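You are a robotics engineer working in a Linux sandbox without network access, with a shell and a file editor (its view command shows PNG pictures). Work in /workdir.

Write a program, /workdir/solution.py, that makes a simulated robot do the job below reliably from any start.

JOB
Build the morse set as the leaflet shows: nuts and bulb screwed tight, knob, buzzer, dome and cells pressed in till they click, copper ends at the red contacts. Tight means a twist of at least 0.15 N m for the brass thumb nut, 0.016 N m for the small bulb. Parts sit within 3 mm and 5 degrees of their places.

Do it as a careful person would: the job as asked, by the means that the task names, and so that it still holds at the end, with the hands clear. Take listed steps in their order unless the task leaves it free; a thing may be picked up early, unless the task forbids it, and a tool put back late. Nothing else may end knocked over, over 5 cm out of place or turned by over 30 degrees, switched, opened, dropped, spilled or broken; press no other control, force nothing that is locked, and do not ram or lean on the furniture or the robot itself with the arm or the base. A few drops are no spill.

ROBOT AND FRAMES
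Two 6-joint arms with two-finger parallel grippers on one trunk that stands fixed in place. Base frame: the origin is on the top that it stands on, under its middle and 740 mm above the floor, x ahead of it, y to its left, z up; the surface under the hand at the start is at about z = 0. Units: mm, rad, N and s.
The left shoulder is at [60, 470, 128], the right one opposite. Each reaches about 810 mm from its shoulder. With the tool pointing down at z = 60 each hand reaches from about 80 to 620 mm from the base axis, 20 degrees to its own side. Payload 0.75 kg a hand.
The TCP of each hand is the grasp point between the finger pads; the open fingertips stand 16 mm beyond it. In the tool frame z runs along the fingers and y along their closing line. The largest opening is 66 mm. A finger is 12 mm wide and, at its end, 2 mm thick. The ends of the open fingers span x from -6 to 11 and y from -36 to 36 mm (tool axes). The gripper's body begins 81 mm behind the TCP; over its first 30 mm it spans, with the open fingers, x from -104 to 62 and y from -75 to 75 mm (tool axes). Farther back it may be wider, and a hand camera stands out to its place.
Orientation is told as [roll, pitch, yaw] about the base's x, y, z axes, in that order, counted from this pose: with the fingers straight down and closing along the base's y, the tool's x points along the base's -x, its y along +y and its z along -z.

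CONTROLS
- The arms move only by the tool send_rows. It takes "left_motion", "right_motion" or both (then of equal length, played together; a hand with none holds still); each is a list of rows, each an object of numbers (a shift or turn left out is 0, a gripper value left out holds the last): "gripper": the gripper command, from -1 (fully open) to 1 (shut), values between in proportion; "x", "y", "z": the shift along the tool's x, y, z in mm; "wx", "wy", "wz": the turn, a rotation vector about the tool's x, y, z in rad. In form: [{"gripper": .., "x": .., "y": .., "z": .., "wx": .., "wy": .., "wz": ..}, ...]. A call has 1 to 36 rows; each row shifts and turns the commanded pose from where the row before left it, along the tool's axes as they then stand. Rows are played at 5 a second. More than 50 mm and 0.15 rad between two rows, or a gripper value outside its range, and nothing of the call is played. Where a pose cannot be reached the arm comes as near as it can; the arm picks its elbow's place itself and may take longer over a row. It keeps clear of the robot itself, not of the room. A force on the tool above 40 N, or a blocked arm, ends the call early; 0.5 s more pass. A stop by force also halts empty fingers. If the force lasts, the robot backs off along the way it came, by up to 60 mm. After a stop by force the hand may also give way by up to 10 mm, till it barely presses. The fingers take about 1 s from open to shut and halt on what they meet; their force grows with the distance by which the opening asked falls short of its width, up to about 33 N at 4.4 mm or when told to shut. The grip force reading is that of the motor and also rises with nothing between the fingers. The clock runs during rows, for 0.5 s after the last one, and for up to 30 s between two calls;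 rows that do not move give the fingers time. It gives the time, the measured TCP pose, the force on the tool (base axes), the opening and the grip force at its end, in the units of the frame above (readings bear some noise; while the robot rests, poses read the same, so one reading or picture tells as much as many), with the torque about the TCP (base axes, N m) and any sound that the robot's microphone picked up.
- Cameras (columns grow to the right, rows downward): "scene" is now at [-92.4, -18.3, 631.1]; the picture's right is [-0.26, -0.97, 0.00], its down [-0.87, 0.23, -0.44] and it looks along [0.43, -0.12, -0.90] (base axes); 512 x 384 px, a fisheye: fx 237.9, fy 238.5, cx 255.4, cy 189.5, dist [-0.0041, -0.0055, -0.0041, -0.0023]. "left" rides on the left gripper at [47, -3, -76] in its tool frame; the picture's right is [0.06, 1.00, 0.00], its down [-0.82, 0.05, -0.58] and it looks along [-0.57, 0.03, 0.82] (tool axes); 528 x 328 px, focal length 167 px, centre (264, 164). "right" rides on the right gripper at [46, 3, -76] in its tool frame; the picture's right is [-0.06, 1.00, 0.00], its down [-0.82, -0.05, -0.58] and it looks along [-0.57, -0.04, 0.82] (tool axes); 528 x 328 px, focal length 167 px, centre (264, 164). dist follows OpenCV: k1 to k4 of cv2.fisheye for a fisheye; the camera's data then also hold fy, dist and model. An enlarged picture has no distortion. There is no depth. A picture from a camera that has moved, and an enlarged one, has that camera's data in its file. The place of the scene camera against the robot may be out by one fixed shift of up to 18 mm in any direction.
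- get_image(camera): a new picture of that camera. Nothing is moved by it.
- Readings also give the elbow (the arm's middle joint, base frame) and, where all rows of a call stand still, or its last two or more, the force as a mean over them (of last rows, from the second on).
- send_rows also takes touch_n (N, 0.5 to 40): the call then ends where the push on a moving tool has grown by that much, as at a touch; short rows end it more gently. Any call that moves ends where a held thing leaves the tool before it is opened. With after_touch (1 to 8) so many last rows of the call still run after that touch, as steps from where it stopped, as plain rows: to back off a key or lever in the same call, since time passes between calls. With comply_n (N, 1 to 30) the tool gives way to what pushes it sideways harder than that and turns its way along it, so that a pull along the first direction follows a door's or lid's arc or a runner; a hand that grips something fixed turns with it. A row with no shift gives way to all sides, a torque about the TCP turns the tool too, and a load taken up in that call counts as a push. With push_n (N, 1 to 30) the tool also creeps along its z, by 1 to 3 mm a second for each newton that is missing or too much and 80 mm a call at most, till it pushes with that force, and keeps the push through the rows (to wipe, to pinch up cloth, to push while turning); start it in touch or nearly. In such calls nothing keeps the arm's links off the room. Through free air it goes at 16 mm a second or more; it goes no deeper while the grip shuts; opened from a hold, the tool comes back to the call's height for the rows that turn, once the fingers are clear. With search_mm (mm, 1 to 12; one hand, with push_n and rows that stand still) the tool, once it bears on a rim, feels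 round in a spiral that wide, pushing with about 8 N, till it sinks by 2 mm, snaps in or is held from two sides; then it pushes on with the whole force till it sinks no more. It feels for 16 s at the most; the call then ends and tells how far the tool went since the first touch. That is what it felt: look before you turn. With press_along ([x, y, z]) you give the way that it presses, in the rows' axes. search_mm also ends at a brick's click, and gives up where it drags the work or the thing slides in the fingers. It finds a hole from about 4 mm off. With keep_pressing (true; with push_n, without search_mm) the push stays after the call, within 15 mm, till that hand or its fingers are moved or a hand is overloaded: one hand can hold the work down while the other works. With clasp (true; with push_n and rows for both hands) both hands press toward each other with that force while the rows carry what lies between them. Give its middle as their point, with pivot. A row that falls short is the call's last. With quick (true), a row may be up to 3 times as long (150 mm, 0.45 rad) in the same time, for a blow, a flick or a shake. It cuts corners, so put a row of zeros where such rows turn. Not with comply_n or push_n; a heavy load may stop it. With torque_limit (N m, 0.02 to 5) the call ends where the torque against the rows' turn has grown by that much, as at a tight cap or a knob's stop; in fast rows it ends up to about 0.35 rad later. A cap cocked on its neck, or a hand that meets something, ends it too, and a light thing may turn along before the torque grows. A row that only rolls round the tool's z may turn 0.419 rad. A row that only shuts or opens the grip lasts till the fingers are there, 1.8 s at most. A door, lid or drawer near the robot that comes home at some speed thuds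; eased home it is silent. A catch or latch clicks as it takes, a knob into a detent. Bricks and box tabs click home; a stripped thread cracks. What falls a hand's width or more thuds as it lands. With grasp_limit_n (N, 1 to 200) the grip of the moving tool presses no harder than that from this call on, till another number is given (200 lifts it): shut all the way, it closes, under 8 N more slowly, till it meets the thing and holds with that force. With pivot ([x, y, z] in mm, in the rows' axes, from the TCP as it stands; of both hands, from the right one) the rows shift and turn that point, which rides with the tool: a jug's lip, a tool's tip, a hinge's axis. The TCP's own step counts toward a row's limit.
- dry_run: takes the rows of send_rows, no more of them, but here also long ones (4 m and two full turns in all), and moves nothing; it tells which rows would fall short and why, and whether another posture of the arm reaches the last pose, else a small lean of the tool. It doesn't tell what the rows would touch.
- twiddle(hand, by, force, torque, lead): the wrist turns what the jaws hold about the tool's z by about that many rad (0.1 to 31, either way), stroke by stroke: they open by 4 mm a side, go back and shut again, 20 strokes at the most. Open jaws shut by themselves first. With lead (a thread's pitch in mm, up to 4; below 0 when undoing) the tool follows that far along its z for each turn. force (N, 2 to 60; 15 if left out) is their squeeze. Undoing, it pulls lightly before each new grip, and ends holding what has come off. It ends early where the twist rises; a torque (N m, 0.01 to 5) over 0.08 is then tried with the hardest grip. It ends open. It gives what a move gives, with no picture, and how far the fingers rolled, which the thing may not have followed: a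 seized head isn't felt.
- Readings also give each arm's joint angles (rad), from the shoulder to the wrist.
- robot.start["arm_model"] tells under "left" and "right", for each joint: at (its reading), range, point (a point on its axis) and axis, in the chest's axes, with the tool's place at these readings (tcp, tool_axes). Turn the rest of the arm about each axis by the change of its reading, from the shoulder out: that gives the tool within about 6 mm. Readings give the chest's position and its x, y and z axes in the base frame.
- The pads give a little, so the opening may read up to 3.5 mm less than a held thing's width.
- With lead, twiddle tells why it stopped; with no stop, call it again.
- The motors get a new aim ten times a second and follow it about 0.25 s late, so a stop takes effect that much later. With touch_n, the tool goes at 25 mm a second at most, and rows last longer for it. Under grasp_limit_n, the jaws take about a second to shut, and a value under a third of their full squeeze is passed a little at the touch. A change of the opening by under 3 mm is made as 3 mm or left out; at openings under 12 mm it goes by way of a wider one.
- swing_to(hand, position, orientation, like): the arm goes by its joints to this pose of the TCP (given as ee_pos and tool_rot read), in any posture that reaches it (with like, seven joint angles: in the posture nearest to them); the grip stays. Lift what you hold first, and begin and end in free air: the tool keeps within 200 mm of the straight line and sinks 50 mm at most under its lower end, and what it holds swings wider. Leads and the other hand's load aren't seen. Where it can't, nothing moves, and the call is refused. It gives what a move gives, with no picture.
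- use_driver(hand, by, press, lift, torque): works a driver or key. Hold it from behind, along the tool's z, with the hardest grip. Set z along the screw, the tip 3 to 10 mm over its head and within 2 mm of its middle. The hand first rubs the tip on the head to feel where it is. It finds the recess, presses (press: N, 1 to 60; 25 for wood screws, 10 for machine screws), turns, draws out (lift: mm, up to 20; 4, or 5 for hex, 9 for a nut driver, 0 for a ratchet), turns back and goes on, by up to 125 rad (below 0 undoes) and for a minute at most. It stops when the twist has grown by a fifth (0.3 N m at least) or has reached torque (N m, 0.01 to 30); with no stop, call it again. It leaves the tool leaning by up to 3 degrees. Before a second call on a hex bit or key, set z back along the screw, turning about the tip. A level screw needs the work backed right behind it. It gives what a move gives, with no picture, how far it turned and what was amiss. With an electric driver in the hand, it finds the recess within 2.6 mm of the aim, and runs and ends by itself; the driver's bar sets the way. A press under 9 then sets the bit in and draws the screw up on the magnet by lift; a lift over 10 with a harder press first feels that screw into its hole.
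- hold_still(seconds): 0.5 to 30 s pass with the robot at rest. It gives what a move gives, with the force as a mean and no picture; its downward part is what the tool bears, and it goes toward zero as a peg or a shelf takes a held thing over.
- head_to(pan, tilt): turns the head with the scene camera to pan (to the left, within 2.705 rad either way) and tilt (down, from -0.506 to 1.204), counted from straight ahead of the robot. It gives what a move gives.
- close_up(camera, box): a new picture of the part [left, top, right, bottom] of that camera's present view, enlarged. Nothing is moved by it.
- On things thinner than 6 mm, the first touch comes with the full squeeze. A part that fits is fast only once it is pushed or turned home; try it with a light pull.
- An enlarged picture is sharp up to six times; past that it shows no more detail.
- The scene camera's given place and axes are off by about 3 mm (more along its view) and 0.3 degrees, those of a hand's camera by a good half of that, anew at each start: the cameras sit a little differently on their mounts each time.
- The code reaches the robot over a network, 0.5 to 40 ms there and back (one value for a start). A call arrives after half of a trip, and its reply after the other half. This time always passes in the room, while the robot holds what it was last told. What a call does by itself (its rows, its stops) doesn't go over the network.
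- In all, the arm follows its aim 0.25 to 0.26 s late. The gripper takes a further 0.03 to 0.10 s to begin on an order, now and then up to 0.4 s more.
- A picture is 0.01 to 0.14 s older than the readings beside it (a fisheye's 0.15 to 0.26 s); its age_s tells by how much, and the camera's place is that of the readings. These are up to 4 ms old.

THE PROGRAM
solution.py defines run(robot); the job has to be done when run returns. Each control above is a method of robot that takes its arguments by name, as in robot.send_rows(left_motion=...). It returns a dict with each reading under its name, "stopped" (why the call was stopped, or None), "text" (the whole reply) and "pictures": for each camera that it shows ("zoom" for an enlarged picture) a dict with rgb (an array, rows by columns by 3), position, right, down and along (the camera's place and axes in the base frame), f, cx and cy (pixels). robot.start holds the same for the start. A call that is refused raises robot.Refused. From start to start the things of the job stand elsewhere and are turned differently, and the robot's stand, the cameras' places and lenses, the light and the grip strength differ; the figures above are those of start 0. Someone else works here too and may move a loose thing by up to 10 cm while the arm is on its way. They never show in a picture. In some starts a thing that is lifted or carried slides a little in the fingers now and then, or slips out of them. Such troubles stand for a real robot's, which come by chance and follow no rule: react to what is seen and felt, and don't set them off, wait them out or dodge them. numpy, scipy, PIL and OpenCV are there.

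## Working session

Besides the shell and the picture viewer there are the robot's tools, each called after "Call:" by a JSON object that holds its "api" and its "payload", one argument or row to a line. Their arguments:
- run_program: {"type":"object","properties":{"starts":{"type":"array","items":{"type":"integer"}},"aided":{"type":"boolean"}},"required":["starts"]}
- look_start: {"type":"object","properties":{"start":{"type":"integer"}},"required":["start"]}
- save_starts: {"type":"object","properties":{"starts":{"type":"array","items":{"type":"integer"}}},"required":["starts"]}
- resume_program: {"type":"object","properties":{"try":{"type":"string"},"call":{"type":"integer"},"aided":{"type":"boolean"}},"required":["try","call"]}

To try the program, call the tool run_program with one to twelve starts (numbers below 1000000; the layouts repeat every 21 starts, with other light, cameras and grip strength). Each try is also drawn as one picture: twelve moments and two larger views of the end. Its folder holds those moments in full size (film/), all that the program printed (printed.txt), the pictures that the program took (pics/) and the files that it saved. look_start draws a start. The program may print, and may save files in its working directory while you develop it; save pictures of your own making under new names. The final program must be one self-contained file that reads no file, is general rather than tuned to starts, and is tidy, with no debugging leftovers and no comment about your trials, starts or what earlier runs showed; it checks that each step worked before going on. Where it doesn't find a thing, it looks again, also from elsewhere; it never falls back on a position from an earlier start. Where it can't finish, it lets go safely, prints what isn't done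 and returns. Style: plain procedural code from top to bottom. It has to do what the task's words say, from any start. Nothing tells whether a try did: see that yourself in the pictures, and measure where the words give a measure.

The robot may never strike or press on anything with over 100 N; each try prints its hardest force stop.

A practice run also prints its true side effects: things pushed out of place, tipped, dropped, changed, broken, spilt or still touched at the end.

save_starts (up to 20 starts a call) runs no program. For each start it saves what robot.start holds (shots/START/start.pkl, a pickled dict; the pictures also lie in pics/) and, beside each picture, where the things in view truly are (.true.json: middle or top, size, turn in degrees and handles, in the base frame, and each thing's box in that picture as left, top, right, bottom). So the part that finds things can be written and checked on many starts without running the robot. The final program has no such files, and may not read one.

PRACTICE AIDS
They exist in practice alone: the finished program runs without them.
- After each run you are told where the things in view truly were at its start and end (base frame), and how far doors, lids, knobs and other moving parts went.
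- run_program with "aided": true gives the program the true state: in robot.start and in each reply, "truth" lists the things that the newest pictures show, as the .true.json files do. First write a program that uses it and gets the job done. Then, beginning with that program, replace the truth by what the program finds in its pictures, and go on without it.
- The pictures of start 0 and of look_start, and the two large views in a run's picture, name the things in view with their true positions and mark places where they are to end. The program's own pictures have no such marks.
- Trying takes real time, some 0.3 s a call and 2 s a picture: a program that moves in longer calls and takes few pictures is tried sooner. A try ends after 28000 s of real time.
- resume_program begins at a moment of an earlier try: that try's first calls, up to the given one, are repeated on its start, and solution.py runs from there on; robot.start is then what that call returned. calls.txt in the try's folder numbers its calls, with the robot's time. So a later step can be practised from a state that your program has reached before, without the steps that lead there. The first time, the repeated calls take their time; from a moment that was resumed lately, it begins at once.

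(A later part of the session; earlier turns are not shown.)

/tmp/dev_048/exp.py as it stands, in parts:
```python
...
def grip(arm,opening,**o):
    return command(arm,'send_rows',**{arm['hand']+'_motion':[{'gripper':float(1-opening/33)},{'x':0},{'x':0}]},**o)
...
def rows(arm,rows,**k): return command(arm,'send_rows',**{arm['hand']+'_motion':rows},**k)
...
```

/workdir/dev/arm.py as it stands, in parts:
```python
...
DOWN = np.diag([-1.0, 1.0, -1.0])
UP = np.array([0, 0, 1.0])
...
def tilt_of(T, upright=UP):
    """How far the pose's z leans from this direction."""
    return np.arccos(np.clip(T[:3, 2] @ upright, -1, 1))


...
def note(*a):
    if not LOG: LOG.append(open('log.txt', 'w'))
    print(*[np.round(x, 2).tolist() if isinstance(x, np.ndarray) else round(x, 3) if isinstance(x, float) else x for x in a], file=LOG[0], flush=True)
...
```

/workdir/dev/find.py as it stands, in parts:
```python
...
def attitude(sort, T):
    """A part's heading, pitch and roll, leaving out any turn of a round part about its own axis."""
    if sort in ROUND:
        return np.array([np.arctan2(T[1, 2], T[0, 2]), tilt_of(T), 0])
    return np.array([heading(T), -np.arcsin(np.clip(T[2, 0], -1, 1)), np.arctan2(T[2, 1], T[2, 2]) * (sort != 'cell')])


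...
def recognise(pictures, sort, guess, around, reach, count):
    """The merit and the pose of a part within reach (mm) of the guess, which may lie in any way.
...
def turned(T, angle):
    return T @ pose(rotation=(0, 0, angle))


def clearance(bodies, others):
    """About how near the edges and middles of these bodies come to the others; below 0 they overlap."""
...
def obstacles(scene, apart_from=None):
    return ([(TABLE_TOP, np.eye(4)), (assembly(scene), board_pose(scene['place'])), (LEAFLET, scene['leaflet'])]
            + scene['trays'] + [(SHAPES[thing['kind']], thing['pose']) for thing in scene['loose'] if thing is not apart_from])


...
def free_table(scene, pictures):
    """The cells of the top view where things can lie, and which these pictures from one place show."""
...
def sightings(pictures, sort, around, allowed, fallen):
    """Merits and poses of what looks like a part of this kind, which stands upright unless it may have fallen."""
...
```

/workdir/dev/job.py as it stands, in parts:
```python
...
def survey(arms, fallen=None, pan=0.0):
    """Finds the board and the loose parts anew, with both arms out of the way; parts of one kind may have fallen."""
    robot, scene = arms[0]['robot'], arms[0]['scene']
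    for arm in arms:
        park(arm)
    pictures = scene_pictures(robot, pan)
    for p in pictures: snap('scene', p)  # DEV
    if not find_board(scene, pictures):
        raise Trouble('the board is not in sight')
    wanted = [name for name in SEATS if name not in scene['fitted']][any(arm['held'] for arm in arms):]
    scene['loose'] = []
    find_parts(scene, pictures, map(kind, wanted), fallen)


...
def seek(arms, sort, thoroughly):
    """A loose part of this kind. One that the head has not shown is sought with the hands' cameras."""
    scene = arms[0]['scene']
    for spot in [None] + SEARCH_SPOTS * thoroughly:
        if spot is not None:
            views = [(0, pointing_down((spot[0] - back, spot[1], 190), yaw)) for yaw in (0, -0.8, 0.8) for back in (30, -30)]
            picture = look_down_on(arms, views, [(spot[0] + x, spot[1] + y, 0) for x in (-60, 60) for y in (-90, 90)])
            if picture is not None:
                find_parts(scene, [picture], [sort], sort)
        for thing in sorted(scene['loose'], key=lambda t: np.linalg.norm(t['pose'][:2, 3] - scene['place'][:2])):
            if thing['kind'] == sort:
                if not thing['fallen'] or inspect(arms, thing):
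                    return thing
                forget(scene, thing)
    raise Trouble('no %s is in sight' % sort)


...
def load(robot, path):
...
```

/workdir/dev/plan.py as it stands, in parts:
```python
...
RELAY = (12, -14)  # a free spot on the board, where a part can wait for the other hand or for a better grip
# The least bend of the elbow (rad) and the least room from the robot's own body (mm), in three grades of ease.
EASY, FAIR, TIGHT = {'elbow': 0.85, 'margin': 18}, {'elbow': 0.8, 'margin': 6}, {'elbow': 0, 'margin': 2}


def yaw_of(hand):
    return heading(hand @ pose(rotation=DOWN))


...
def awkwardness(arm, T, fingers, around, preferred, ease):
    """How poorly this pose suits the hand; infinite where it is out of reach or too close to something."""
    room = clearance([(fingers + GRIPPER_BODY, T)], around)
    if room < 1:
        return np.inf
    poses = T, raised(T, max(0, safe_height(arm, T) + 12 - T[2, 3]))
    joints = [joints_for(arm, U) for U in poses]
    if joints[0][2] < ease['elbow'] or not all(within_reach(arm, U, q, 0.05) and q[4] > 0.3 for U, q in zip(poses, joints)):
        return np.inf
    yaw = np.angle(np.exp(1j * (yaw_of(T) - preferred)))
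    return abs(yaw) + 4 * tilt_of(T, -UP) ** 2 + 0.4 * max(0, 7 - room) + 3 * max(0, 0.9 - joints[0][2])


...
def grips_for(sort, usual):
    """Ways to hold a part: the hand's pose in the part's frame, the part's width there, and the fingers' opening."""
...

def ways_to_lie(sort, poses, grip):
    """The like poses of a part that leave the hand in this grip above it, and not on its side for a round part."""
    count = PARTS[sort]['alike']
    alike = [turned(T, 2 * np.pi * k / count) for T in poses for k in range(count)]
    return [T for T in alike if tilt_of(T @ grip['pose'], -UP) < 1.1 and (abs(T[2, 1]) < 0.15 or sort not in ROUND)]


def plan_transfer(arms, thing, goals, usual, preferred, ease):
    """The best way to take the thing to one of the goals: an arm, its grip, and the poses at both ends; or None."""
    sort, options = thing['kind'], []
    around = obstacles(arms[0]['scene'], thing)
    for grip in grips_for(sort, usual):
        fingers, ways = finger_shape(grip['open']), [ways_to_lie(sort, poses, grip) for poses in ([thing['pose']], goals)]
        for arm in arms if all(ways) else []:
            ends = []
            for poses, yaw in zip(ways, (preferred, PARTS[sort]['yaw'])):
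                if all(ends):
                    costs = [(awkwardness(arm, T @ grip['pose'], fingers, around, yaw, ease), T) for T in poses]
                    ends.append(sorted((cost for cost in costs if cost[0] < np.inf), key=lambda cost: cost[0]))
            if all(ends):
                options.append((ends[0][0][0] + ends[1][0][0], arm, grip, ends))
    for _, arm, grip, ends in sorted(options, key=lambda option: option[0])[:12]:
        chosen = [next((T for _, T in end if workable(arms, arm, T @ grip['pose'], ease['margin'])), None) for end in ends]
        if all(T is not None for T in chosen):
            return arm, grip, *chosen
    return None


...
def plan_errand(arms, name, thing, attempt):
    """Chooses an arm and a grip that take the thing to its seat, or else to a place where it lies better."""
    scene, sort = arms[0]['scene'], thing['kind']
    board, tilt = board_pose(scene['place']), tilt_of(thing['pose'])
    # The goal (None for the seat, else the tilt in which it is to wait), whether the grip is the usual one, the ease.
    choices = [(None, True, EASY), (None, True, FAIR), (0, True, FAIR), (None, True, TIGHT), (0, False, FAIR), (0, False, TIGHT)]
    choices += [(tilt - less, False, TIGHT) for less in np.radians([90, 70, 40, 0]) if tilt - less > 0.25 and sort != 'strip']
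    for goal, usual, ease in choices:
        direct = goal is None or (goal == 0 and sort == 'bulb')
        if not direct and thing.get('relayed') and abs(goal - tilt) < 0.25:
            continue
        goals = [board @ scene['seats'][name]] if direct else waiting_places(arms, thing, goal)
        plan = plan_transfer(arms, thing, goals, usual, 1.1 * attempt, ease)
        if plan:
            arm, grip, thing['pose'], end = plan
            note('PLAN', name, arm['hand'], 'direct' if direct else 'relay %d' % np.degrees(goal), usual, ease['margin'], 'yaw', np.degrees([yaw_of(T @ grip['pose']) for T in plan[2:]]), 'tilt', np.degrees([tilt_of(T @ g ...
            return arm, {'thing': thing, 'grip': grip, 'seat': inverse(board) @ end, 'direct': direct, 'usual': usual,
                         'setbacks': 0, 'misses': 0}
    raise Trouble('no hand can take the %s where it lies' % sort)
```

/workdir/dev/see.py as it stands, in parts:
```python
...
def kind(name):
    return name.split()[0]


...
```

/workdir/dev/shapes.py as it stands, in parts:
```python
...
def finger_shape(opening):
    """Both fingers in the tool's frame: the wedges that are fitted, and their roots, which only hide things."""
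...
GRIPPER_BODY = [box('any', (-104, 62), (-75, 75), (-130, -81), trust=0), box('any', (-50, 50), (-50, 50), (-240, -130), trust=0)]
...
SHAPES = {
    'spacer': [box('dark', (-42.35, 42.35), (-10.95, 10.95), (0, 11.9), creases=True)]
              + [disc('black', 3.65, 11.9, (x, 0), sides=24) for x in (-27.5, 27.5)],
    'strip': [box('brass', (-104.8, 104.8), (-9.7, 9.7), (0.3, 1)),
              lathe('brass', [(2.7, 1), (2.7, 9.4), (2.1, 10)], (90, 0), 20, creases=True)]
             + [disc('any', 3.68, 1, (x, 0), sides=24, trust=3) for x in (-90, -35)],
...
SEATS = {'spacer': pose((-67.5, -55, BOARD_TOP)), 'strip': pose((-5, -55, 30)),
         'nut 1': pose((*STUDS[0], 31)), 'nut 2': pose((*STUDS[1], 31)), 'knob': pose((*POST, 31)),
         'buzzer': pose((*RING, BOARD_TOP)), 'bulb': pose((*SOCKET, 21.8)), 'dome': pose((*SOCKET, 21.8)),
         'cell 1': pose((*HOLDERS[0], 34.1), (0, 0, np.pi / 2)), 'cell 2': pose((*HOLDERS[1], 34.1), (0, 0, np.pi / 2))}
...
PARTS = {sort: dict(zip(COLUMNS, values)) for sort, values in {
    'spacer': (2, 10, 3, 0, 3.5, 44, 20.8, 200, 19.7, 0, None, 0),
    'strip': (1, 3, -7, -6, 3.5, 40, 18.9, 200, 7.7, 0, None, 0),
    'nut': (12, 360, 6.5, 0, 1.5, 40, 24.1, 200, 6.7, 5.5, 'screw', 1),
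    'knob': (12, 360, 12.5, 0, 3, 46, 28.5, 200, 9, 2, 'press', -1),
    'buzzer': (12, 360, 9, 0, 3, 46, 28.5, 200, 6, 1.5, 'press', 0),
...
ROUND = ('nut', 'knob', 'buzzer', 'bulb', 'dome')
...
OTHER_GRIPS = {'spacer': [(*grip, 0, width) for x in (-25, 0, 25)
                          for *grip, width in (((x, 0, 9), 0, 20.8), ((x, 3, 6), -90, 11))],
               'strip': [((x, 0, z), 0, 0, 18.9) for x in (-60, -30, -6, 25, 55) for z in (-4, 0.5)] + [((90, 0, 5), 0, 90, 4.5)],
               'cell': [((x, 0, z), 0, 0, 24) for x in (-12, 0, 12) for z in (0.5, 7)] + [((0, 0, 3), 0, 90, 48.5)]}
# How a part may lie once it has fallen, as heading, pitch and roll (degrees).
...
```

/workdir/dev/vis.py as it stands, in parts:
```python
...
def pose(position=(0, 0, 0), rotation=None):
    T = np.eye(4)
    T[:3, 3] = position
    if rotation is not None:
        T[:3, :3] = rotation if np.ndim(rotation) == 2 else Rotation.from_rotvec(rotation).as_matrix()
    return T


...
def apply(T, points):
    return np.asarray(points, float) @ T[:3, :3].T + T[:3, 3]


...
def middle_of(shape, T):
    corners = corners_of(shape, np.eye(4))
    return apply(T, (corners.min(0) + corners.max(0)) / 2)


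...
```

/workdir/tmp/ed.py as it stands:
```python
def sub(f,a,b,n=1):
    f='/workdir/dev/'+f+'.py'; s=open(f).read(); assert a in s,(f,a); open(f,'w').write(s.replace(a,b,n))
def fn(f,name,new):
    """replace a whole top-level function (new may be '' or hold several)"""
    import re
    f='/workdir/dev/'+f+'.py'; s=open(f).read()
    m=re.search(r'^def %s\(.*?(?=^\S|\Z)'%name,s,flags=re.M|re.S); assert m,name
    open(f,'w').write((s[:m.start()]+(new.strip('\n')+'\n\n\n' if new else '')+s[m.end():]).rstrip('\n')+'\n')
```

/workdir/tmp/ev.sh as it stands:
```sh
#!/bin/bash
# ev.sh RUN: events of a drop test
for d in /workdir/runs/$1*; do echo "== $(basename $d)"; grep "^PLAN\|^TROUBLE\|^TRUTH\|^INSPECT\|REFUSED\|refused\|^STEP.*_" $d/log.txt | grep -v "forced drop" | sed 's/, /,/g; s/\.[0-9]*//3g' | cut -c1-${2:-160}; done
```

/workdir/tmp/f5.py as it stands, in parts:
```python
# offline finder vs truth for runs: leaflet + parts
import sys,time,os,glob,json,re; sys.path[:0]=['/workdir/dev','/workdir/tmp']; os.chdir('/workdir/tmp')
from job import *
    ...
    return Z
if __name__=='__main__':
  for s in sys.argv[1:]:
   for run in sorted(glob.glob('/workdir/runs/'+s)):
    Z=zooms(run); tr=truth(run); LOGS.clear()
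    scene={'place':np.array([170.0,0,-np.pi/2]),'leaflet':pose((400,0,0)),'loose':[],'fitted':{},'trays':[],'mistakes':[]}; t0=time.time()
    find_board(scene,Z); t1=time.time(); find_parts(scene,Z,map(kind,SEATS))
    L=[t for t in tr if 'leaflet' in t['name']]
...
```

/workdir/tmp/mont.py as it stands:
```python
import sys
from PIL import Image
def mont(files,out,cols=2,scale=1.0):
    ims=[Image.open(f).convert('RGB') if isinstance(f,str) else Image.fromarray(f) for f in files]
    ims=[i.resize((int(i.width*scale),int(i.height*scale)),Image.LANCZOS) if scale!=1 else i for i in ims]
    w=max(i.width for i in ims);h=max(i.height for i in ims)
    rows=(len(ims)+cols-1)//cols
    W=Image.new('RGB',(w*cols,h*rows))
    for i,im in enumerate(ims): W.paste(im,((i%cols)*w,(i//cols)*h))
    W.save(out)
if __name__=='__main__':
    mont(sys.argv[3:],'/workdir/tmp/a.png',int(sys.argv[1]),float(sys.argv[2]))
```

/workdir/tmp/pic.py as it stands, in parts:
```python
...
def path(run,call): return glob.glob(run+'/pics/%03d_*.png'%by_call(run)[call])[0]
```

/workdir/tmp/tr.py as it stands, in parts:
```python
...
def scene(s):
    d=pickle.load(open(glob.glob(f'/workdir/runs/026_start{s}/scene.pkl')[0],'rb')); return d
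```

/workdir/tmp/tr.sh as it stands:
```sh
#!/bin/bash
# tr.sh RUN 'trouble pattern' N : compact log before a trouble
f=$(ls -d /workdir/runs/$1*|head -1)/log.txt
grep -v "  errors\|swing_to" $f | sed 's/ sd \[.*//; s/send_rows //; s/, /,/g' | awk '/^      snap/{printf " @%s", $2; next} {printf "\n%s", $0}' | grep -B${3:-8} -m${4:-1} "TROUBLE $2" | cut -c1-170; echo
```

Call:
{"api": "run_program", "payload": {
  "starts": [5,6,8],
  "aided": true
}}

```text
start 5: the program ran to its end; ended at 782 s after 434 calls; force stops 0; side effects: none; picture: runs/049_start5/film.png
truly, at the start (base frame, mm): morse board middle [179.0, -48.0, 20.0], turned -84.0 degrees; spacer block middle [237.0, 202.0, 10.0], turned 3.0 degrees; brass strip middle [165.0, 273.0, 21.0], turned 3.0 degrees; brass thumb nut middle [157.0, 197.0, 11.0], turned 93.0 degrees; brass thumb nut middle [111.0, 194.0, 11.0], turned 93.0 degrees; round cell middle [224.0, -258.0, 17.0], turned -93.0 degrees; round cell middle [220.0, -328.0, 17.0], turned 87.0 degrees; key knob middle [66.0, 192.0, 15.0], turned 93.0 degrees; buzzer middle [149.0, -249.0, 14.0], turned 87.0 degrees; lamp dome middle [145.0, -329.0, 23.0], turned 87.0 degrees; orange t-shirt middle [289.0, 547.0, 31.0], its own corners (two of the hem, then the upper outer ends) [[321.0, 558.0, 9.0], [295.0, 565.0, 1.0], [231.0, 633.0, 1.0], [316.0, 447.0, 2.0]], the middle of its top edge [245.0, 530.0, 2.0], 21% lying open; magnifying glass middle [630.0, 560.0, 9.0], turned -65.0 degrees; morse set leaflet middle [422.0, -126.0, 133.0], turned -87.0 degrees; buzzer parts tray middle [172.0, -290.0, 7.0], turned -93.0 degrees; key parts tray middle [167.0, 233.0, 10.0], turned -87.0 degrees
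truly, at the end (base frame, mm): morse board middle [178.0, -48.0, 20.0], turned -85.0 degrees; spacer block middle [237.0, 202.0, 10.0], turned 3.0 degrees; brass strip middle [165.0, 273.0, 21.0], turned 3.0 degrees; brass thumb nut middle [157.0, 197.0, 11.0], turned 93.0 degrees; brass thumb nut middle [111.0, 194.0, 11.0], turned 93.0 degrees; round cell middle [224.0, -258.0, 17.0], turned -93.0 degrees; round cell middle [220.0, -328.0, 17.0], turned 87.0 degrees; key knob middle [66.0, 192.0, 15.0], turned 93.0 degrees; buzzer middle [209.0, -190.0, 10.0], turned -4.0 degrees; small bulb middle [227.0, -136.0, 37.0], turned -25.0 degrees; lamp dome middle [227.0, -136.0, 41.0], turned 156.0 degrees; orange t-shirt middle [289.0, 547.0, 31.0], its own corners (two of the hem, then the upper outer ends) [[321.0, 558.0, 9.0], [295.0, 565.0, 1.0], [231.0, 633.0, 1.0], [316.0, 447.0, 2.0]], the middle of its top edge [245.0, 530.0, 2.0], 21% lying open; buzzer parts tray middle [172.0, -290.0, 7.0], turned -93.0 degrees; key parts tray middle [167.0, 233.0, 10.0], turned -87.0 degrees; morse set leaflet middle [422.0, -126.0, 133.0], turned -87.0 degrees; tape measure middle [650.0, -530.0, 33.0], turned -70.0 degrees
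FAILED buzzer
Not done: spacer, strip, nut 1, nut 2, knob, buzzer, cell 1, cell 2

start 6: the program ran to its end; ended at 411 s after 249 calls; force stops 0; side effects: none; picture: runs/049_start6/film.png
truly, at the start (base frame, mm): morse board middle [180.0, -16.0, 20.0], turned -83.0 degrees; spacer block middle [241.0, 189.0, 10.0], turned -2.0 degrees; brass strip middle [175.0, 266.0, 21.0], turned -2.0 degrees; brass thumb nut middle [161.0, 190.0, 11.0], turned 88.0 degrees; brass thumb nut middle [115.0, 191.0, 11.0], turned 88.0 degrees; round cell middle [225.0, -240.0, 17.0], turned -97.0 degrees; round cell middle [217.0, -310.0, 17.0], turned 83.0 degrees; key knob middle [70.0, 192.0, 15.0], turned 88.0 degrees; buzzer middle [151.0, -227.0, 14.0], turned 83.0 degrees; lamp dome middle [142.0, -306.0, 23.0], turned 83.0 degrees; morse set leaflet middle [452.0, 26.0, 133.0], turned -98.0 degrees; key parts tray middle [174.0, 226.0, 10.0], turned -92.0 degrees; buzzer parts tray middle [171.0, -269.0, 7.0], turned -97.0 degrees; felt disc middle [518.0, -337.0, 680.0], turned 90.0 degrees
truly, at the end (base frame, mm): morse board middle [180.0, -16.0, 20.0], turned -83.0 degrees; spacer block middle [241.0, 189.0, 10.0], turned -2.0 degrees; brass strip middle [175.0, 266.0, 21.0], turned -2.0 degrees; brass thumb nut middle [161.0, 190.0, 11.0], turned 88.0 degrees; brass thumb nut middle [115.0, 191.0, 11.0], turned 88.0 degrees; round cell middle [225.0, -240.0, 17.0], turned -97.0 degrees; round cell middle [217.0, -310.0, 17.0], turned 83.0 degrees; key knob middle [70.0, 192.0, 15.0], turned 88.0 degrees; buzzer middle [223.0, -39.0, 28.0], turned 164.0 degrees; lamp dome middle [184.0, -221.0, 19.0], turned 172.0 degrees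; orange t-shirt middle [289.0, 547.0, 31.0], its own corners (two of the hem, then the upper outer ends) [[321.0, 558.0, 9.0], [295.0, 565.0, 1.0], [231.0, 633.0, 1.0], [316.0, 447.0, 2.0]], the middle of its top edge [245.0, 530.0, 2.0], 21% lying open; buzzer parts tray middle [171.0, -269.0, 7.0], turned -97.0 degrees; key parts tray middle [174.0, 226.0, 10.0], turned -92.0 degrees; tape measure middle [650.0, -530.0, 33.0], turned -70.0 degrees; magnifying glass middle [630.0, 560.0, 9.0], turned -65.0 degrees; offcut bin middle [620.0, -680.0, 63.0], turned -90.0 degrees
FAILED bulb
FAILED dome
Not done: spacer, strip, nut 1, nut 2, knob, bulb, dome, cell 1, cell 2

start 8: the program ran to its end; ended at 710 s after 400 calls; force stops 0; side effects: none; picture: runs/049_start8/film.png
truly, at the start (base frame, mm): morse board middle [154.0, -42.0, 20.0], turned -87.0 degrees; spacer block middle [233.0, 190.0, 10.0], turned 0.0 degrees; brass strip middle [165.0, 265.0, 21.0], turned 0.0 degrees; brass thumb nut middle [153.0, 189.0, 11.0], turned 90.0 degrees; brass thumb nut middle [107.0, 189.0, 11.0], turned 90.0 degrees; round cell middle [222.0, -242.0, 17.0], turned -90.0 degrees; round cell middle [222.0, -312.0, 17.0], turned 90.0 degrees; key knob middle [62.0, 189.0, 15.0], turned 90.0 degrees; buzzer middle [147.0, -237.0, 14.0], turned 90.0 degrees; lamp dome middle [147.0, -317.0, 23.0], turned 90.0 degrees; morse set leaflet middle [437.0, -130.0, 133.0], turned -95.0 degrees; orange t-shirt middle [289.0, 547.0, 31.0], its own corners (two of the hem, then the upper outer ends) [[321.0, 558.0, 9.0], [295.0, 565.0, 1.0], [231.0, 633.0, 1.0], [316.0, 447.0, 2.0]], the middle of its top edge [245.0, 530.0, 2.0], 21% lying open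; buzzer parts tray middle [172.0, -277.0, 7.0], turned -90.0 degrees; magnifying glass middle [630.0, 560.0, 9.0], turned -65.0 degrees; key parts tray middle [165.0, 225.0, 10.0], turned -90.0 degrees
truly, at the end (base frame, mm): morse board middle [154.0, -42.0, 20.0], turned -87.0 degrees; spacer block middle [233.0, 190.0, 10.0], turned 0.0 degrees; brass strip middle [165.0, 265.0, 21.0], turned 0.0 degrees; brass thumb nut middle [153.0, 189.0, 11.0], turned 90.0 degrees; brass thumb nut middle [107.0, 189.0, 11.0], turned 90.0 degrees; round cell middle [222.0, -242.0, 17.0], turned -90.0 degrees; round cell middle [222.0, -312.0, 17.0], turned 90.0 degrees; key knob middle [131.0, -20.0, 31.0], turned -61.0 degrees; buzzer middle [127.0, -184.0, 25.0], turned -83.0 degrees; small bulb middle [96.0, -205.0, 10.0], turned 65.0 degrees; lamp dome middle [199.0, -132.0, 41.0], turned -175.0 degrees; orange t-shirt middle [289.0, 547.0, 31.0], its own corners (two of the hem, then the upper outer ends) [[321.0, 558.0, 9.0], [295.0, 565.0, 1.0], [231.0, 633.0, 1.0], [316.0, 447.0, 2.0]], the middle of its top edge [245.0, 530.0, 2.0], 21% lying open; buzzer parts tray middle [172.0, -276.0, 7.0], turned -90.0 degrees; key parts tray middle [165.0, 225.0, 10.0], turned -90.0 degrees; morse set leaflet middle [437.0, -130.0, 133.0], turned -95.0 degrees; magnifying glass middle [630.0, 560.0, 9.0], turned -65.0 degrees
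FAILED buzzer
FAILED bulb
Not done: spacer, strip, nut 1, nut 2, knob, buzzer, bulb, cell 1, cell 2
```

```bash
cd /workdir && tmp/ev.sh 049
```

```text
== 049_start5
PLAN buzzer right direct True 18 yaw [-0.03,5.64] tilt [0,0] grip [0,0,12] 28
TRUTH buzzer [209.0,-190.0,10] yaw -4 tilt 0
STEP buzzer_ call 60 time 88.3 96.6
INSPECT buzzer 0.356 [70.51,197,16] [6,154,0]
PLAN buzzer left relay 64 False 2 yaw [-173.8,35.07] tilt [54,35] grip [0,0,12] 28
TROUBLE buzzer the buzzer is not where it was call 96
TRUTH buzzer [209.0,-190.0,10] yaw -4 tilt 0
INSPECT buzzer 0.432 [70.74,197,15] [0,154,0]
PLAN buzzer left relay 64 False 2 yaw [-179.87,35.67] tilt [54,35] grip [0,0,12] 28
TROUBLE buzzer the buzzer is not where it was call 120
PLAN bulb right direct True 18 yaw [-1.52,65.67] tilt [0,0] grip [0,0,21] 12
TRUTH bulb [182.0,-158.0,33] yaw 77 tilt 180
STEP bulb_ call 155 time 273.3 280.4
INSPECT bulb 0.624 [177.77,-155,34] [-94,179,0]
PLAN bulb right relay 89 False 2 yaw [56.0,35.43] tilt [49,40] grip [0,0,21] 12
INSPECT bulb 0.643 [163.75,-57,25] [-144,89,0]
PLAN bulb right direct False 6 yaw [-144.52,35.43] tilt [39,50] grip [0,0,21] 12
PLAN bulb right direct True 18 yaw [5.95,66.2] tilt [1,0] grip [0,0,21] 12
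PLAN dome right direct True 18 yaw [57.58,6.04] tilt [0,0] grip [0,0,21] 28
TRUTH dome [151.0,-305.0,19] yaw 16 tilt 90
STEP dome_ call 357 time 619.5 633.5
INSPECT dome 0.867 [149.25,-303,18] [106,90,0]
PLAN dome right relay 0 False 6 yaw [106.37,5.95] tilt [30,60] grip [0,0,21] 28
INSPECT dome 0.788 [164.42,-59,36] [26,0,0]
PLAN dome right direct True 18 yaw [56.99,5.95] tilt [0,0] grip [0,0,21] 28
== 049_start6
PLAN buzzer right direct True 18 yaw [0.59,7.16] tilt [0,0] grip [0,0,12] 28
TRUTH buzzer [118.0,-299.0,14] yaw -88 tilt 0
STEP buzzer_ call 56 time 81.4 88.6
INSPECT buzzer 0.876 [122.79,-295,14] [-124,0,0]
PLAN buzzer right direct True 18 yaw [115.28,7.43] tilt [0,0] grip [0,0,12] 28
PLAN bulb right direct True 18 yaw [0.03,67.43] tilt [0,0] grip [0,0,21] 12
TROUBLE bulb the bulb is not where it was call 111
STEP bulb_ call 122 time 175.9 181.9
INSPECT bulb 0.597 [103.74,-260,19] [-131,15,0]
PLAN bulb right direct True 18 yaw [48.31,67.11] tilt [15,0] grip [0,0,21] 12
TRUTH bulb [119.0,-201.0,11] yaw -145 tilt 90
INSPECT bulb 0.702 [121.97,-198,12] [-54,89,0]
PLAN bulb right direct False 6 yaw [126.0,-172.71] tilt [39,50] grip [0,0,21] 12
TROUBLE bulb the bulb is not where it was call 174
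PLAN dome right direct True 18 yaw [32.72,7.29] tilt [0,0] grip [0,0,21] 28
TRUTH dome [184.0,-221.0,19] yaw 172 tilt 90
STEP dome_ call 214 time 325.5 333.4
INSPECT dome 0.867 [187.57,-217,17] [-97,90,0]
TROUBLE dome no hand can take the dome where it lies call 226
TRUTH dome [184.0,-221.0,19] yaw 172 tilt 90
INSPECT dome 0.861 [187.51,-217,17] [-97,90,0]
TROUBLE dome no hand can take the dome where it lies call 242
== 049_start8
PLAN buzzer right direct True 18 yaw [1.0,2.85] tilt [0,0] grip [0,0,12] 28
TRUTH buzzer [127.0,-184.0,25] yaw -83 tilt 99
STEP buzzer_ call 57 time 82.3 90.5
INSPECT buzzer 0.941 [58.83,188,11] [-40,159,0]
TROUBLE buzzer no hand can take the buzzer where it lies call 91
TRUTH buzzer [127.0,-184.0,25] yaw -83 tilt 99
INSPECT buzzer 0.79 [59.46,188,12] [-23,160,0]
PLAN buzzer left relay 120 False 2 yaw [-23.69,-117.15] tilt [9,49] grip [0,0,12] 28
INSPECT buzzer 0.133 [150.13,-35,33] [-64,89,0]
INSPECT buzzer 0.416 [146.86,-28,30] [56,90,0]
PLAN buzzer left relay 0 False 6 yaw [56.85,-117.15] tilt [40,50] grip [0,0,12] 28
TROUBLE buzzer the buzzer is not where it was call 163
PLAN bulb right direct True 18 yaw [0.18,62.85] tilt [0,0] grip [0,0,21] 12
TRUTH bulb [96.0,-205.0,10] yaw 65 tilt 90
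STEP bulb_ call 200 time 324.6 332.5
INSPECT bulb 0.488 [84.43,-198,13] [-24,89,0]
TROUBLE bulb no hand can take the bulb where it lies call 212
TRUTH bulb [96.0,-205.0,10] yaw 65 tilt 90
INSPECT bulb 0.453 [84.55,-198,13] [-25,89,0]
TROUBLE bulb no hand can take the bulb where it lies call 228
PLAN dome right direct True 18 yaw [32.31,2.84] tilt [0,0] grip [0,0,21] 28
TRUTH dome [157.0,-252.0,19] yaw -25 tilt 90
STEP dome_ call 267 time 435.3 443.2
INSPECT dome 0.847 [158.23,-250,18] [64,90,0]
PLAN dome right relay 0 False 6 yaw [64.44,32.74] tilt [30,60] grip [0,0,21] 28
INSPECT dome 0.085 [124.15,-58,32] [-33,89,0]
INSPECT dome 0.817 [107.11,-54,31] [-123,90,0]
PLAN dome right relay 0 False 6 yaw [56.29,-27.26] tilt [50,40] grip [0,0,21] 28
INSPECT dome 0.744 [141.98,-49,35] [120,0,0]
PLAN dome right direct True 18 yaw [60.34,2.74] tilt [0,0] grip [0,0,21] 28
```

```bash
cd /workdir && for r in 049_start5 049_start8; do grep -m1 -B26 "STEP buzzer_" runs/$r/log.txt | grep "^scene\|snap" | cut -c1-110; done; python tmp/mont.py 3 0.62 runs/049_start5/snap/{013,014}.jpg runs/049_start8/snap/{013,014}.jpg
```

```text
      snap 11 scene
      snap 12 scene
      snap 13 scene
scene board 0.877 [176.0, -44.36, 6.05] -84.36
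scene tray 0.649 [164.22, 237.7, -0.15] 2.676
scene tray 0.733 [169.28, -287.22, -0.38] -2.677
scene knob 0.99 [63.89, 197.06, 14.62] [0.0, 0.0, 0.0]
scene spacer 0.963 [233.95, 205.44, 9.96] [2.79, -0.0, 0.0]
scene bulb 0.807 [98.91, -283.02, 19.01] [0.0, 0.0, 0.0]
scene strip 0.802 [162.62, 277.23, 20.85] [2.67, -0.0, 0.0]
scene dome 0.799 [141.95, -325.46, 23.0] [0.0, 0.0, 0.0]
scene cell 0.775 [216.73, -323.53, 16.88] [177.25, -0.0, 0.0]
scene buzzer 0.766 [63.48, 196.5, 13.84] [-40.03, 179.99, 0.0]
scene cell 0.661 [220.04, -253.66, 16.88] [-2.7, -0.0, 0.0]
scene nut 0.572 [153.88, 200.44, 11.27] [0.0, 0.0, 0.0]
scene nut 0.541 [107.96, 198.23, 11.27] [0.0, 0.0, 0.0]
      snap 11 scene
      snap 12 scene
      snap 13 scene
scene board 0.851 [154.11, -35.73, 6.3] -87.163
scene tray 0.624 [162.99, 231.78, -0.22] 0.097
scene tray 0.727 [172.53, -271.18, -0.28] 0.077
scene knob 0.989 [60.98, 195.43, 14.62] [0.0, 0.0, 0.0]
scene spacer 0.95 [231.37, 196.59, 9.96] [0.2, -0.0, 0.0]
scene bulb 0.847 [102.18, -270.45, 19.01] [0.0, 0.0, 0.0]
scene dome 0.804 [147.15, -310.79, 23.0] [0.0, 0.0, 0.0]
scene cell 0.755 [221.77, -305.25, 16.88] [179.64, -0.0, 0.0]
scene strip 0.741 [163.0, 271.3, 20.85] [0.19, -0.0, 0.0]
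scene buzzer 0.715 [60.55, 194.95, 13.84] [-17.34, 179.99, 0.0]
scene cell 0.671 [221.88, -235.4, 16.88] [-0.33, -0.0, 0.0]
scene nut 0.564 [151.11, 195.2, 11.27] [0.0, 0.0, 0.0]
scene nut 0.534 [105.12, 194.65, 11.27] [0.0, 0.0, 0.0]
```

View /workdir/tmp/a.png

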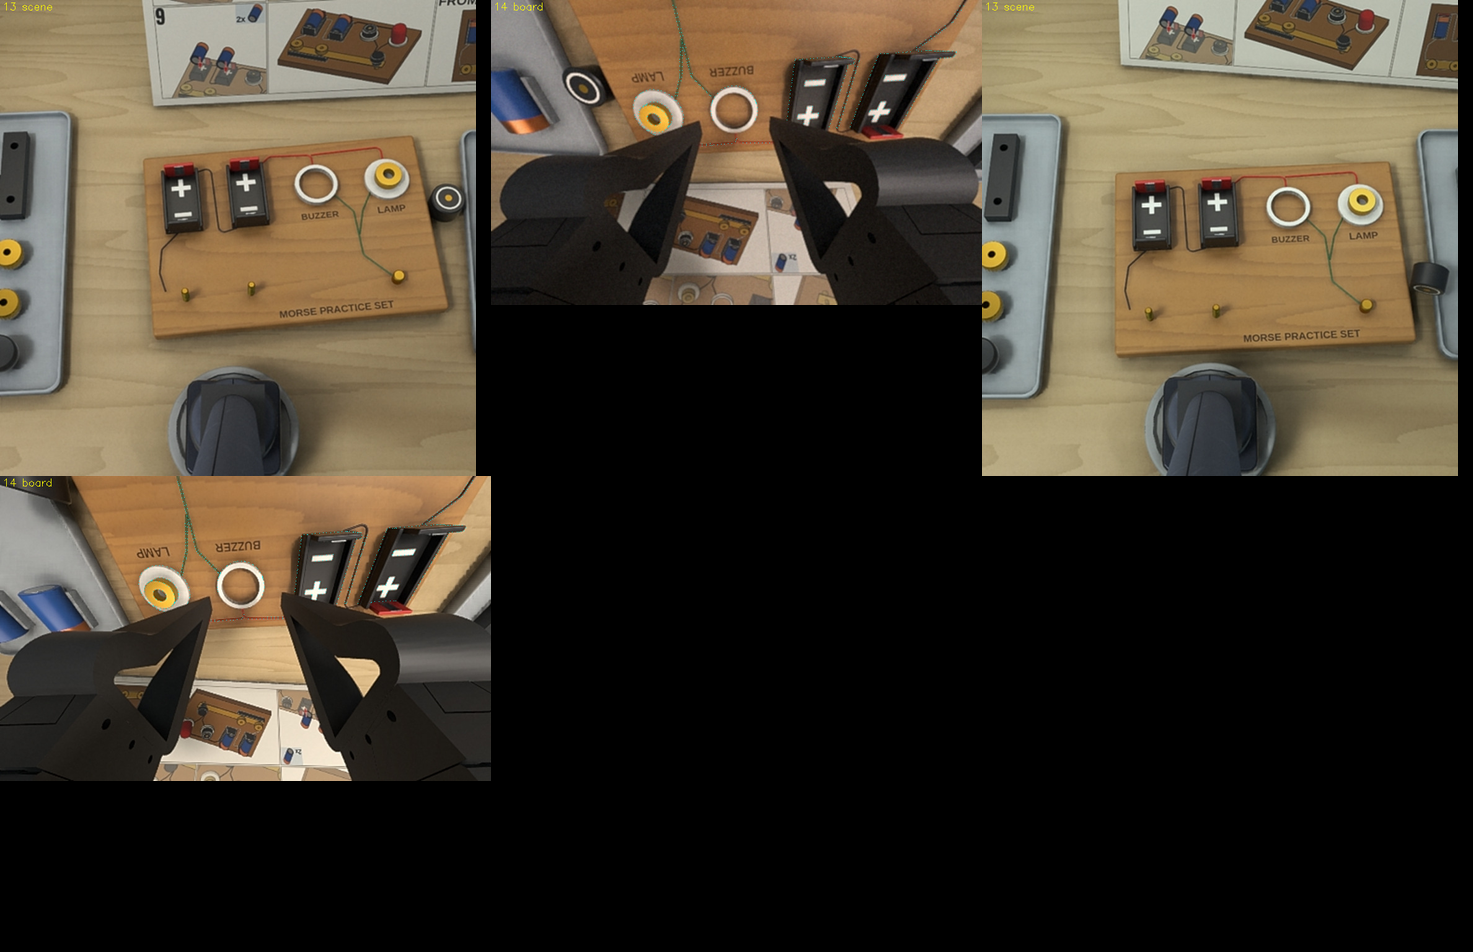

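```bash
cd /workdir && python - <<'E'
import sys; sys.path.insert(0,'/workdir/tmp')
from ed import *
fn('find','find_parts','''
def find_parts(scene, pictures, wanted, fallen):
    """Adds to the loose parts those of the wanted kinds that these pictures show: upright, or else lying in any way."""
    around, allowed, wanted = obstacles(scene), free_table(scene, pictures), list(wanted)
    found = [(merit, T, sort) for sort in dict.fromkeys(wanted) for merit, T in sightings(pictures, sort, around, allowed, fallen)]
    for merit, T, sort in sorted(found, key=lambda f: -f[0]):
        if sort in wanted and clearance([(SHAPES[sort], T)], around) > -3:
            note('scene', sort, merit, middle_of(SHAPES[sort], T), np.degrees(attitude(sort, T)))
            scene['loose'].append({'kind': sort, 'pose': T, 'fallen': fallen})
            around.append((SHAPES[sort], T))
            wanted.remove(sort)
''')
sub('job', """    wanted = [name for name in SEATS if name not in scene['fitted']][any(arm['held'] for arm in arms):]
    scene['loose'] = []
    find_parts(scene, pictures, map(kind, wanted), fallen)
""", """    wanted = [kind(name) for name in SEATS if name not in scene['fitted']][any(arm['held'] for arm in arms):]
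    scene['loose'] = []
    find_parts(scene, pictures, [sort for sort in wanted if sort != fallen], False)
    find_parts(scene, pictures, [sort for sort in wanted if sort == fallen], True)
""")
sub('job', "find_parts(scene, [picture], [sort], sort)", "find_parts(scene, [picture], [sort], True)")
E
sed -i 's/find_parts(scene,Z,map(kind,SEATS))/find_parts(scene,Z,map(kind,SEATS),False)/' tmp/f5.py
cat > tmp/p1.py <<'E'
# offline planner: p1.py RUN name [inspect index]
import sys,glob,pickle,os,time; sys.path[:0]=['/workdir/dev','/workdir/tmp']; os.chdir('/workdir/tmp')
from job import *
import plan, arm as A
def setup(run,name,k=0):
    run=glob.glob('/workdir/runs/'+run)[0]; sort=kind(name)
    arms=load(None,run+'/%s_.pkl'%name.replace(' ','')); sc=arms[0]['scene']
    fs=[f for f in sorted(glob.glob(run+'/inspect*.pkl'),key=lambda f:int(f.split('inspect')[1][:-4])) if pickle.load(open(f,'rb'))[1]==sort]
    p,_,guess,around=pickle.load(open(fs[k],'rb'))
    m,T=recognise([p],sort,guess,around,14,8)
    sc['loose']=[t for t in sc['loose'] if t['kind']!=sort]
    thing={'kind':sort,'pose':T,'fallen':True}; sc['loose'].append(thing)
    print(sort,m,middle_of(SHAPES[sort],T).round(1),np.degrees(attitude(sort,T)).round())
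    return arms,thing
plan.workable=lambda *a: True
plan.note=lambda *a: print(*[np.round(x,1) if isinstance(x,np.ndarray) else x for x in a])
if __name__=='__main__':
    arms,thing=setup(sys.argv[1],sys.argv[2],int(sys.argv[3]) if len(sys.argv)>3 else 0); sort=thing['kind']
    around=obstacles(arms[0]['scene'],thing); rows=[]
    for g in grips_for(sort,False):
        for T in ways_to_lie(sort,[thing['pose']],g):
            H=T@g['pose']; f=finger_shape(g['open'])
            rows.append((clearance([(f+GRIPPER_BODY,H)],around),clearance([(f,H)],around),np.degrees(tilt_of(H,-UP)),np.degrees(yaw_of(H)),*apply(g['pose'],(PARTS[sort]['aside'],0,13)),g['width'],*[awkwardness(a,H,f,[],0,TIGHT) for a in arms]))
    np.set_printoptions(suppress=True,linewidth=150)
    print('room fingers tilt yaw point width awk'); print(np.array(sorted(rows,reverse=True))[:int(os.environ.get('N',14))].round(1))
    t=time.time()
    try: plan_errand(arms,sys.argv[2],thing,1)
    except Trouble as e: print(e)
    print('%.1f s'%(time.time()-t))
E
OMP_NUM_THREADS=1 python tmp/p1.py 049_start6 dome; OMP_NUM_THREADS=1 python tmp/p1.py 049_start8 bulb
```

```text
dome 0.8670671984553336 [ 187.6 -217.8   17.9] [-98.  90.   0.]
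room fingers tilt yaw point width awk
[[ -4.   -4.   49.9 -97.9   0.    0.   21.   28.2   4.7   4.7]
 [ -4.   -3.8  59.9 -97.9   0.    0.   21.   28.2   6.1   6.1]
 [ -4.6  -4.6  39.9  82.1   0.    0.   21.   28.2   3.5   3.4]
 [ -4.7  -4.7  29.9  82.1   0.    0.   21.   28.2   inf   2.5]
 [ -4.8  -4.8  39.9 -97.9   0.    0.   21.   28.2   3.9   3.6]
 [ -4.9  -4.9  29.9 -97.9   0.    0.   21.   28.2   inf   2.8]
 [ -5.   -5.   19.9 -97.9   0.    0.   21.   28.2   inf   2.2]
 [ -5.6  -5.6   9.9  82.1   0.    0.   21.   28.2   inf   1.6]
 [ -5.6  -5.6  19.9  82.1   0.    0.   21.   28.2   inf   1.9]
 [ -5.9  -5.9   9.9 -97.9   0.    0.   21.   28.2   inf   1.8]
 [ -6.   -6.    0.1 -97.9   0.    0.   21.   28.2   inf   1.7]
 [ -6.7  -6.7   0.1  82.1   0.    0.   21.   28.2   inf   1.4]
 [ -6.7  -6.7  10.1  82.1   0.    0.   21.   28.2   inf   1.6]
 [ -6.9  -6.9  10.1 -97.9   0.    0.   21.   28.2   inf   1.8]]
no hand can take the dome where it lies
1.5 s
bulb 0.48807926177978517 [  84.4 -198.1   13.9] [-25.  90.   0.]
room fingers tilt yaw point width awk
[[ -1.   -1.   20.  155.    0.    0.   21.   12.2   inf   3.2]
 [ -1.   -1.   30.  155.    0.    0.   21.   12.2   inf   3.8]
 [ -1.1  -1.1  30.  155.    0.    0.   21.   12.2   inf   3.8]
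 [ -1.2  -1.2  20.  155.    0.    0.   21.   12.2   inf   3.2]
 [ -1.2  -1.2  20.  -25.    0.    0.   21.   12.2   inf   0.9]
 [ -1.2  -1.2  30.  -25.    0.    0.   21.   12.2   inf   1.5]
 [ -1.2  -1.2  10.  155.    0.    0.   21.   12.2   inf   2.8]
 [ -1.3  -1.3   0.  -25.    0.    0.   21.   12.2   inf   0.4]
 [ -1.3  -1.3  50.  -25.    0.    0.   21.   12.2   inf   3.5]
 [ -1.4  -1.4  40.  -25.    0.    0.   21.   12.2   inf   2.4]
 [ -1.4  -1.4  10.  -25.    0.    0.   21.   12.2   inf   0.6]
 [ -1.4  -1.4  40.  155.    0.    0.   21.   12.2   inf   4.7]
 [ -1.4  -1.4  20.  -25.    0.    0.   21.   12.2   inf   0.9]
 [ -1.4  -1.4   0.  155.    0.    0.   21.   12.2   inf   2.7]]
no hand can take the bulb where it lies
1.4 s
```

```bash
cd /workdir && python - <<'E'
import sys; sys.path.insert(0,'/workdir/tmp')
from ed import *
sub('shapes', """for z in (0.5, 7)] + [((0, 0, 3), 0, 90, 48.5)]}""", """for z in (0.5, 7)] + [((0, 0, 3), 0, 90, 48.5)],
               'nut': [((0, 0, 7), 90, 0, 14)], 'knob': [((0, 0, 10.6), 90, 0, 20.5)], 'buzzer': [((0, 0, 10), 90, 0, 19)],
               'bulb': [((0, 0, 8), 0, 0, 8.5)], 'dome': [((0, 0, z), 0, 0, 28.2) for z in (7, 14)]}""")
sub('plan', """# The least bend of the elbow (rad) and the least room from the robot's own body (mm), in three grades of ease.
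EASY, FAIR, TIGHT = {'elbow': 0.85, 'margin': 18}, {'elbow': 0.8, 'margin': 6}, {'elbow': 0, 'margin': 2}
""", """# Grades of ease: the least bend of the elbow (rad); the least room from the robot's own body and from other things;
# and the play of the open fingers around a part in an unusual grip (mm).
EASY, FAIR, TIGHT, CRAMPED = (dict(zip(('elbow', 'margin', 'room', 'play'), grade))
                              for grade in ((0.85, 18, 1, 11), (0.8, 6, 1, 11), (0, 2, 1, 11), (0, 2, -2, 6)))
""")
sub('plan', "if room < 1:", "if room < ease['room']:")
fn('plan','grips_for','''
def grips_for(sort, usual, play):
    """Ways to hold a part: the hand's pose in the part's frame, the part's width there, and the fingers' opening."""
    part, grips = PARTS[sort], []
    for point, about_x, about_z, width in [((part['along'], 0, part['tips'] + 3), 0, 0, part['width'])] + OTHER_GRIPS[sort] * (not usual):
        for flip in (0, 180)[:1 + (part['alike'] == 1 or about_x != 0)]:
            for pitch in [0] if usual or about_x else range(-180, 180, 10) if sort in ROUND else (-30, 0, 30):
                turn = Rotation.from_euler('XZY', (about_x, about_z + flip, pitch), degrees=True).as_matrix()
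                grips.append({'pose': pose(point, turn @ DOWN) @ pose((-part['aside'], 0, -13)), 'width': width,
                              'open': part['open'] if usual else width + play})
    return grips
''')
fn('plan','ways_to_lie','''
def ways_to_lie(sort, poses, grip):
    """The like poses of a part in which this grip is from above; on a round part it must also close level."""
    count = PARTS[sort]['alike']
    ways = [(U, U @ grip['pose']) for T in poses for U in (turned(T, 2 * np.pi * k / count) for k in range(count))]
    return [T for T, hand in ways if tilt_of(hand, -UP) < 1.1 and (abs(hand[2, 1]) < 0.2 or sort not in ROUND)]
''')
sub('plan', "for grip in grips_for(sort, usual):", "for grip in grips_for(sort, usual, ease['play']):")
sub('plan', """    for goal, usual, ease in choices:""", """    choices.append((tilt * (tilt > 0.6), False, CRAMPED))
    for goal, usual, ease in choices:""")
E
sed -i 's/grips_for(sort,False)/grips_for(sort,False,11)/' tmp/p1.py
export N=3 OMP_NUM_THREADS=1; python tmp/p1.py 049_start6 dome; python tmp/p1.py 049_start8 bulb; tmp/tr.sh 049_start6 'bulb the bulb is not where' 8 2 | tail -22
```

```text
dome 0.8670671984553336 [ 187.6 -217.8   17.9] [-98.  90.   0.]
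room fingers tilt yaw point width awk
[[  5.8   5.8  39.9 -97.9   0.    0.    7.   28.2   3.6   3.6]
 [  5.6   5.6  29.9 -97.9   0.    0.    7.   28.2   inf   2.8]
 [  5.6   5.6  29.9  82.1   0.    0.    7.   28.2   3.3   2.5]]
PLAN dome right relay 20 False 2 yaw [  82.1 -172.9] tilt [20.1 49.9] grip [0. 0. 7.] 28.2
2.9 s
bulb 0.48807926177978517 [  84.4 -198.1   13.9] [-25.  90.   0.]
room fingers tilt yaw point width awk
[[ -0.1  -0.1  20.  -25.    0.    0.    8.    8.5   inf   0.9]
 [ -0.3  -0.3  10.  -25.    0.    0.    8.    8.5   inf   0.6]
 [ -0.4  -0.4  30.  -25.    0.    0.    8.    8.5   inf   1.5]]
PLAN bulb right relay 89 False 2 yaw [155.   62.9] tilt [0. 0.] grip [ 0.  0. 21.] 12.2
6.4 s
   #103 r 15  t 168.3 [229.86,-35.26,67.41] w 45.6 F [2.7,7.7,-0.3]
board 0.948 [-0.04,-0.05,-0.0,0.06,0.02,0.01] @29
buzzer 0.995 [-0.08,-0.0,0.78,-0.02,0.46,0.2] @30
  fitted [-0.08,-0.0,0.78,-0.02,0.46,0.2]
STEP bulb call 105 time 81.4 168.3
PLAN bulb right direct True 18 yaw [0.03,67.43] tilt [0.0,0.0] grip [0.0,0.0,21.0] 12.2
   #110 r 24  t 175.2 [103.61,-259.35,93.53] w 65.7 F [-0.2,-0.2,1.0]
bulb 0.399 [-1.44,-1.07,-0.01,0.0,-0.02,0.67] @31
TROUBLE bulb the bulb is not where it was call 111
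--
board 0.955 [-0.03,-0.15,0.45,-0.06,0.09,0.05] @43
bulb 0.224 [-1.26,-0.58,-0.37,0.31,-0.41,-0.01] @44
  fitted [-1.26,-0.58,5.13,0.31,-0.41,-0.01]
   #167 r 21  t 276.9 [122.05,-195.67,91.54] w 66.0 F [0.8,-0.7,-1.7]
INSPECT bulb 0.702 [121.97,-198.16,12.79] [-54.0,89.96,0.0] @45
PLAN bulb right direct False 6 yaw [126.0,-172.71] tilt [39.96,50.0] grip [0.0,0.0,21.0] 12.2
   #173 r 35  t 286.8 [131.15,-208.6,80.0] w 66.0 F [-1.5,-0.8,2.2]
bulb 0.322 [-0.54,-1.79,14.37,1.37,-0.03,0.03] @46
TROUBLE bulb the bulb is not where it was call 174
```

```bash
cd /workdir && grep -B1 "TROUBLE.*not where" runs/049_start[58]/log.txt | grep snap; python tmp/mont.py 3 0.62 runs/049_start6/snap/{031,035,036,045,046,037}.jpg; grep -n "snap 3[5-7] " runs/049_start6/log.txt
```

```text
runs/049_start5/log.txt-      snap 24 buzzer
runs/049_start5/log.txt-      snap 29 buzzer
runs/049_start8/log.txt-      snap 33 buzzer
196:      snap 35 inspect
201:      snap 36 bulb
204:      snap 37 bulb
```

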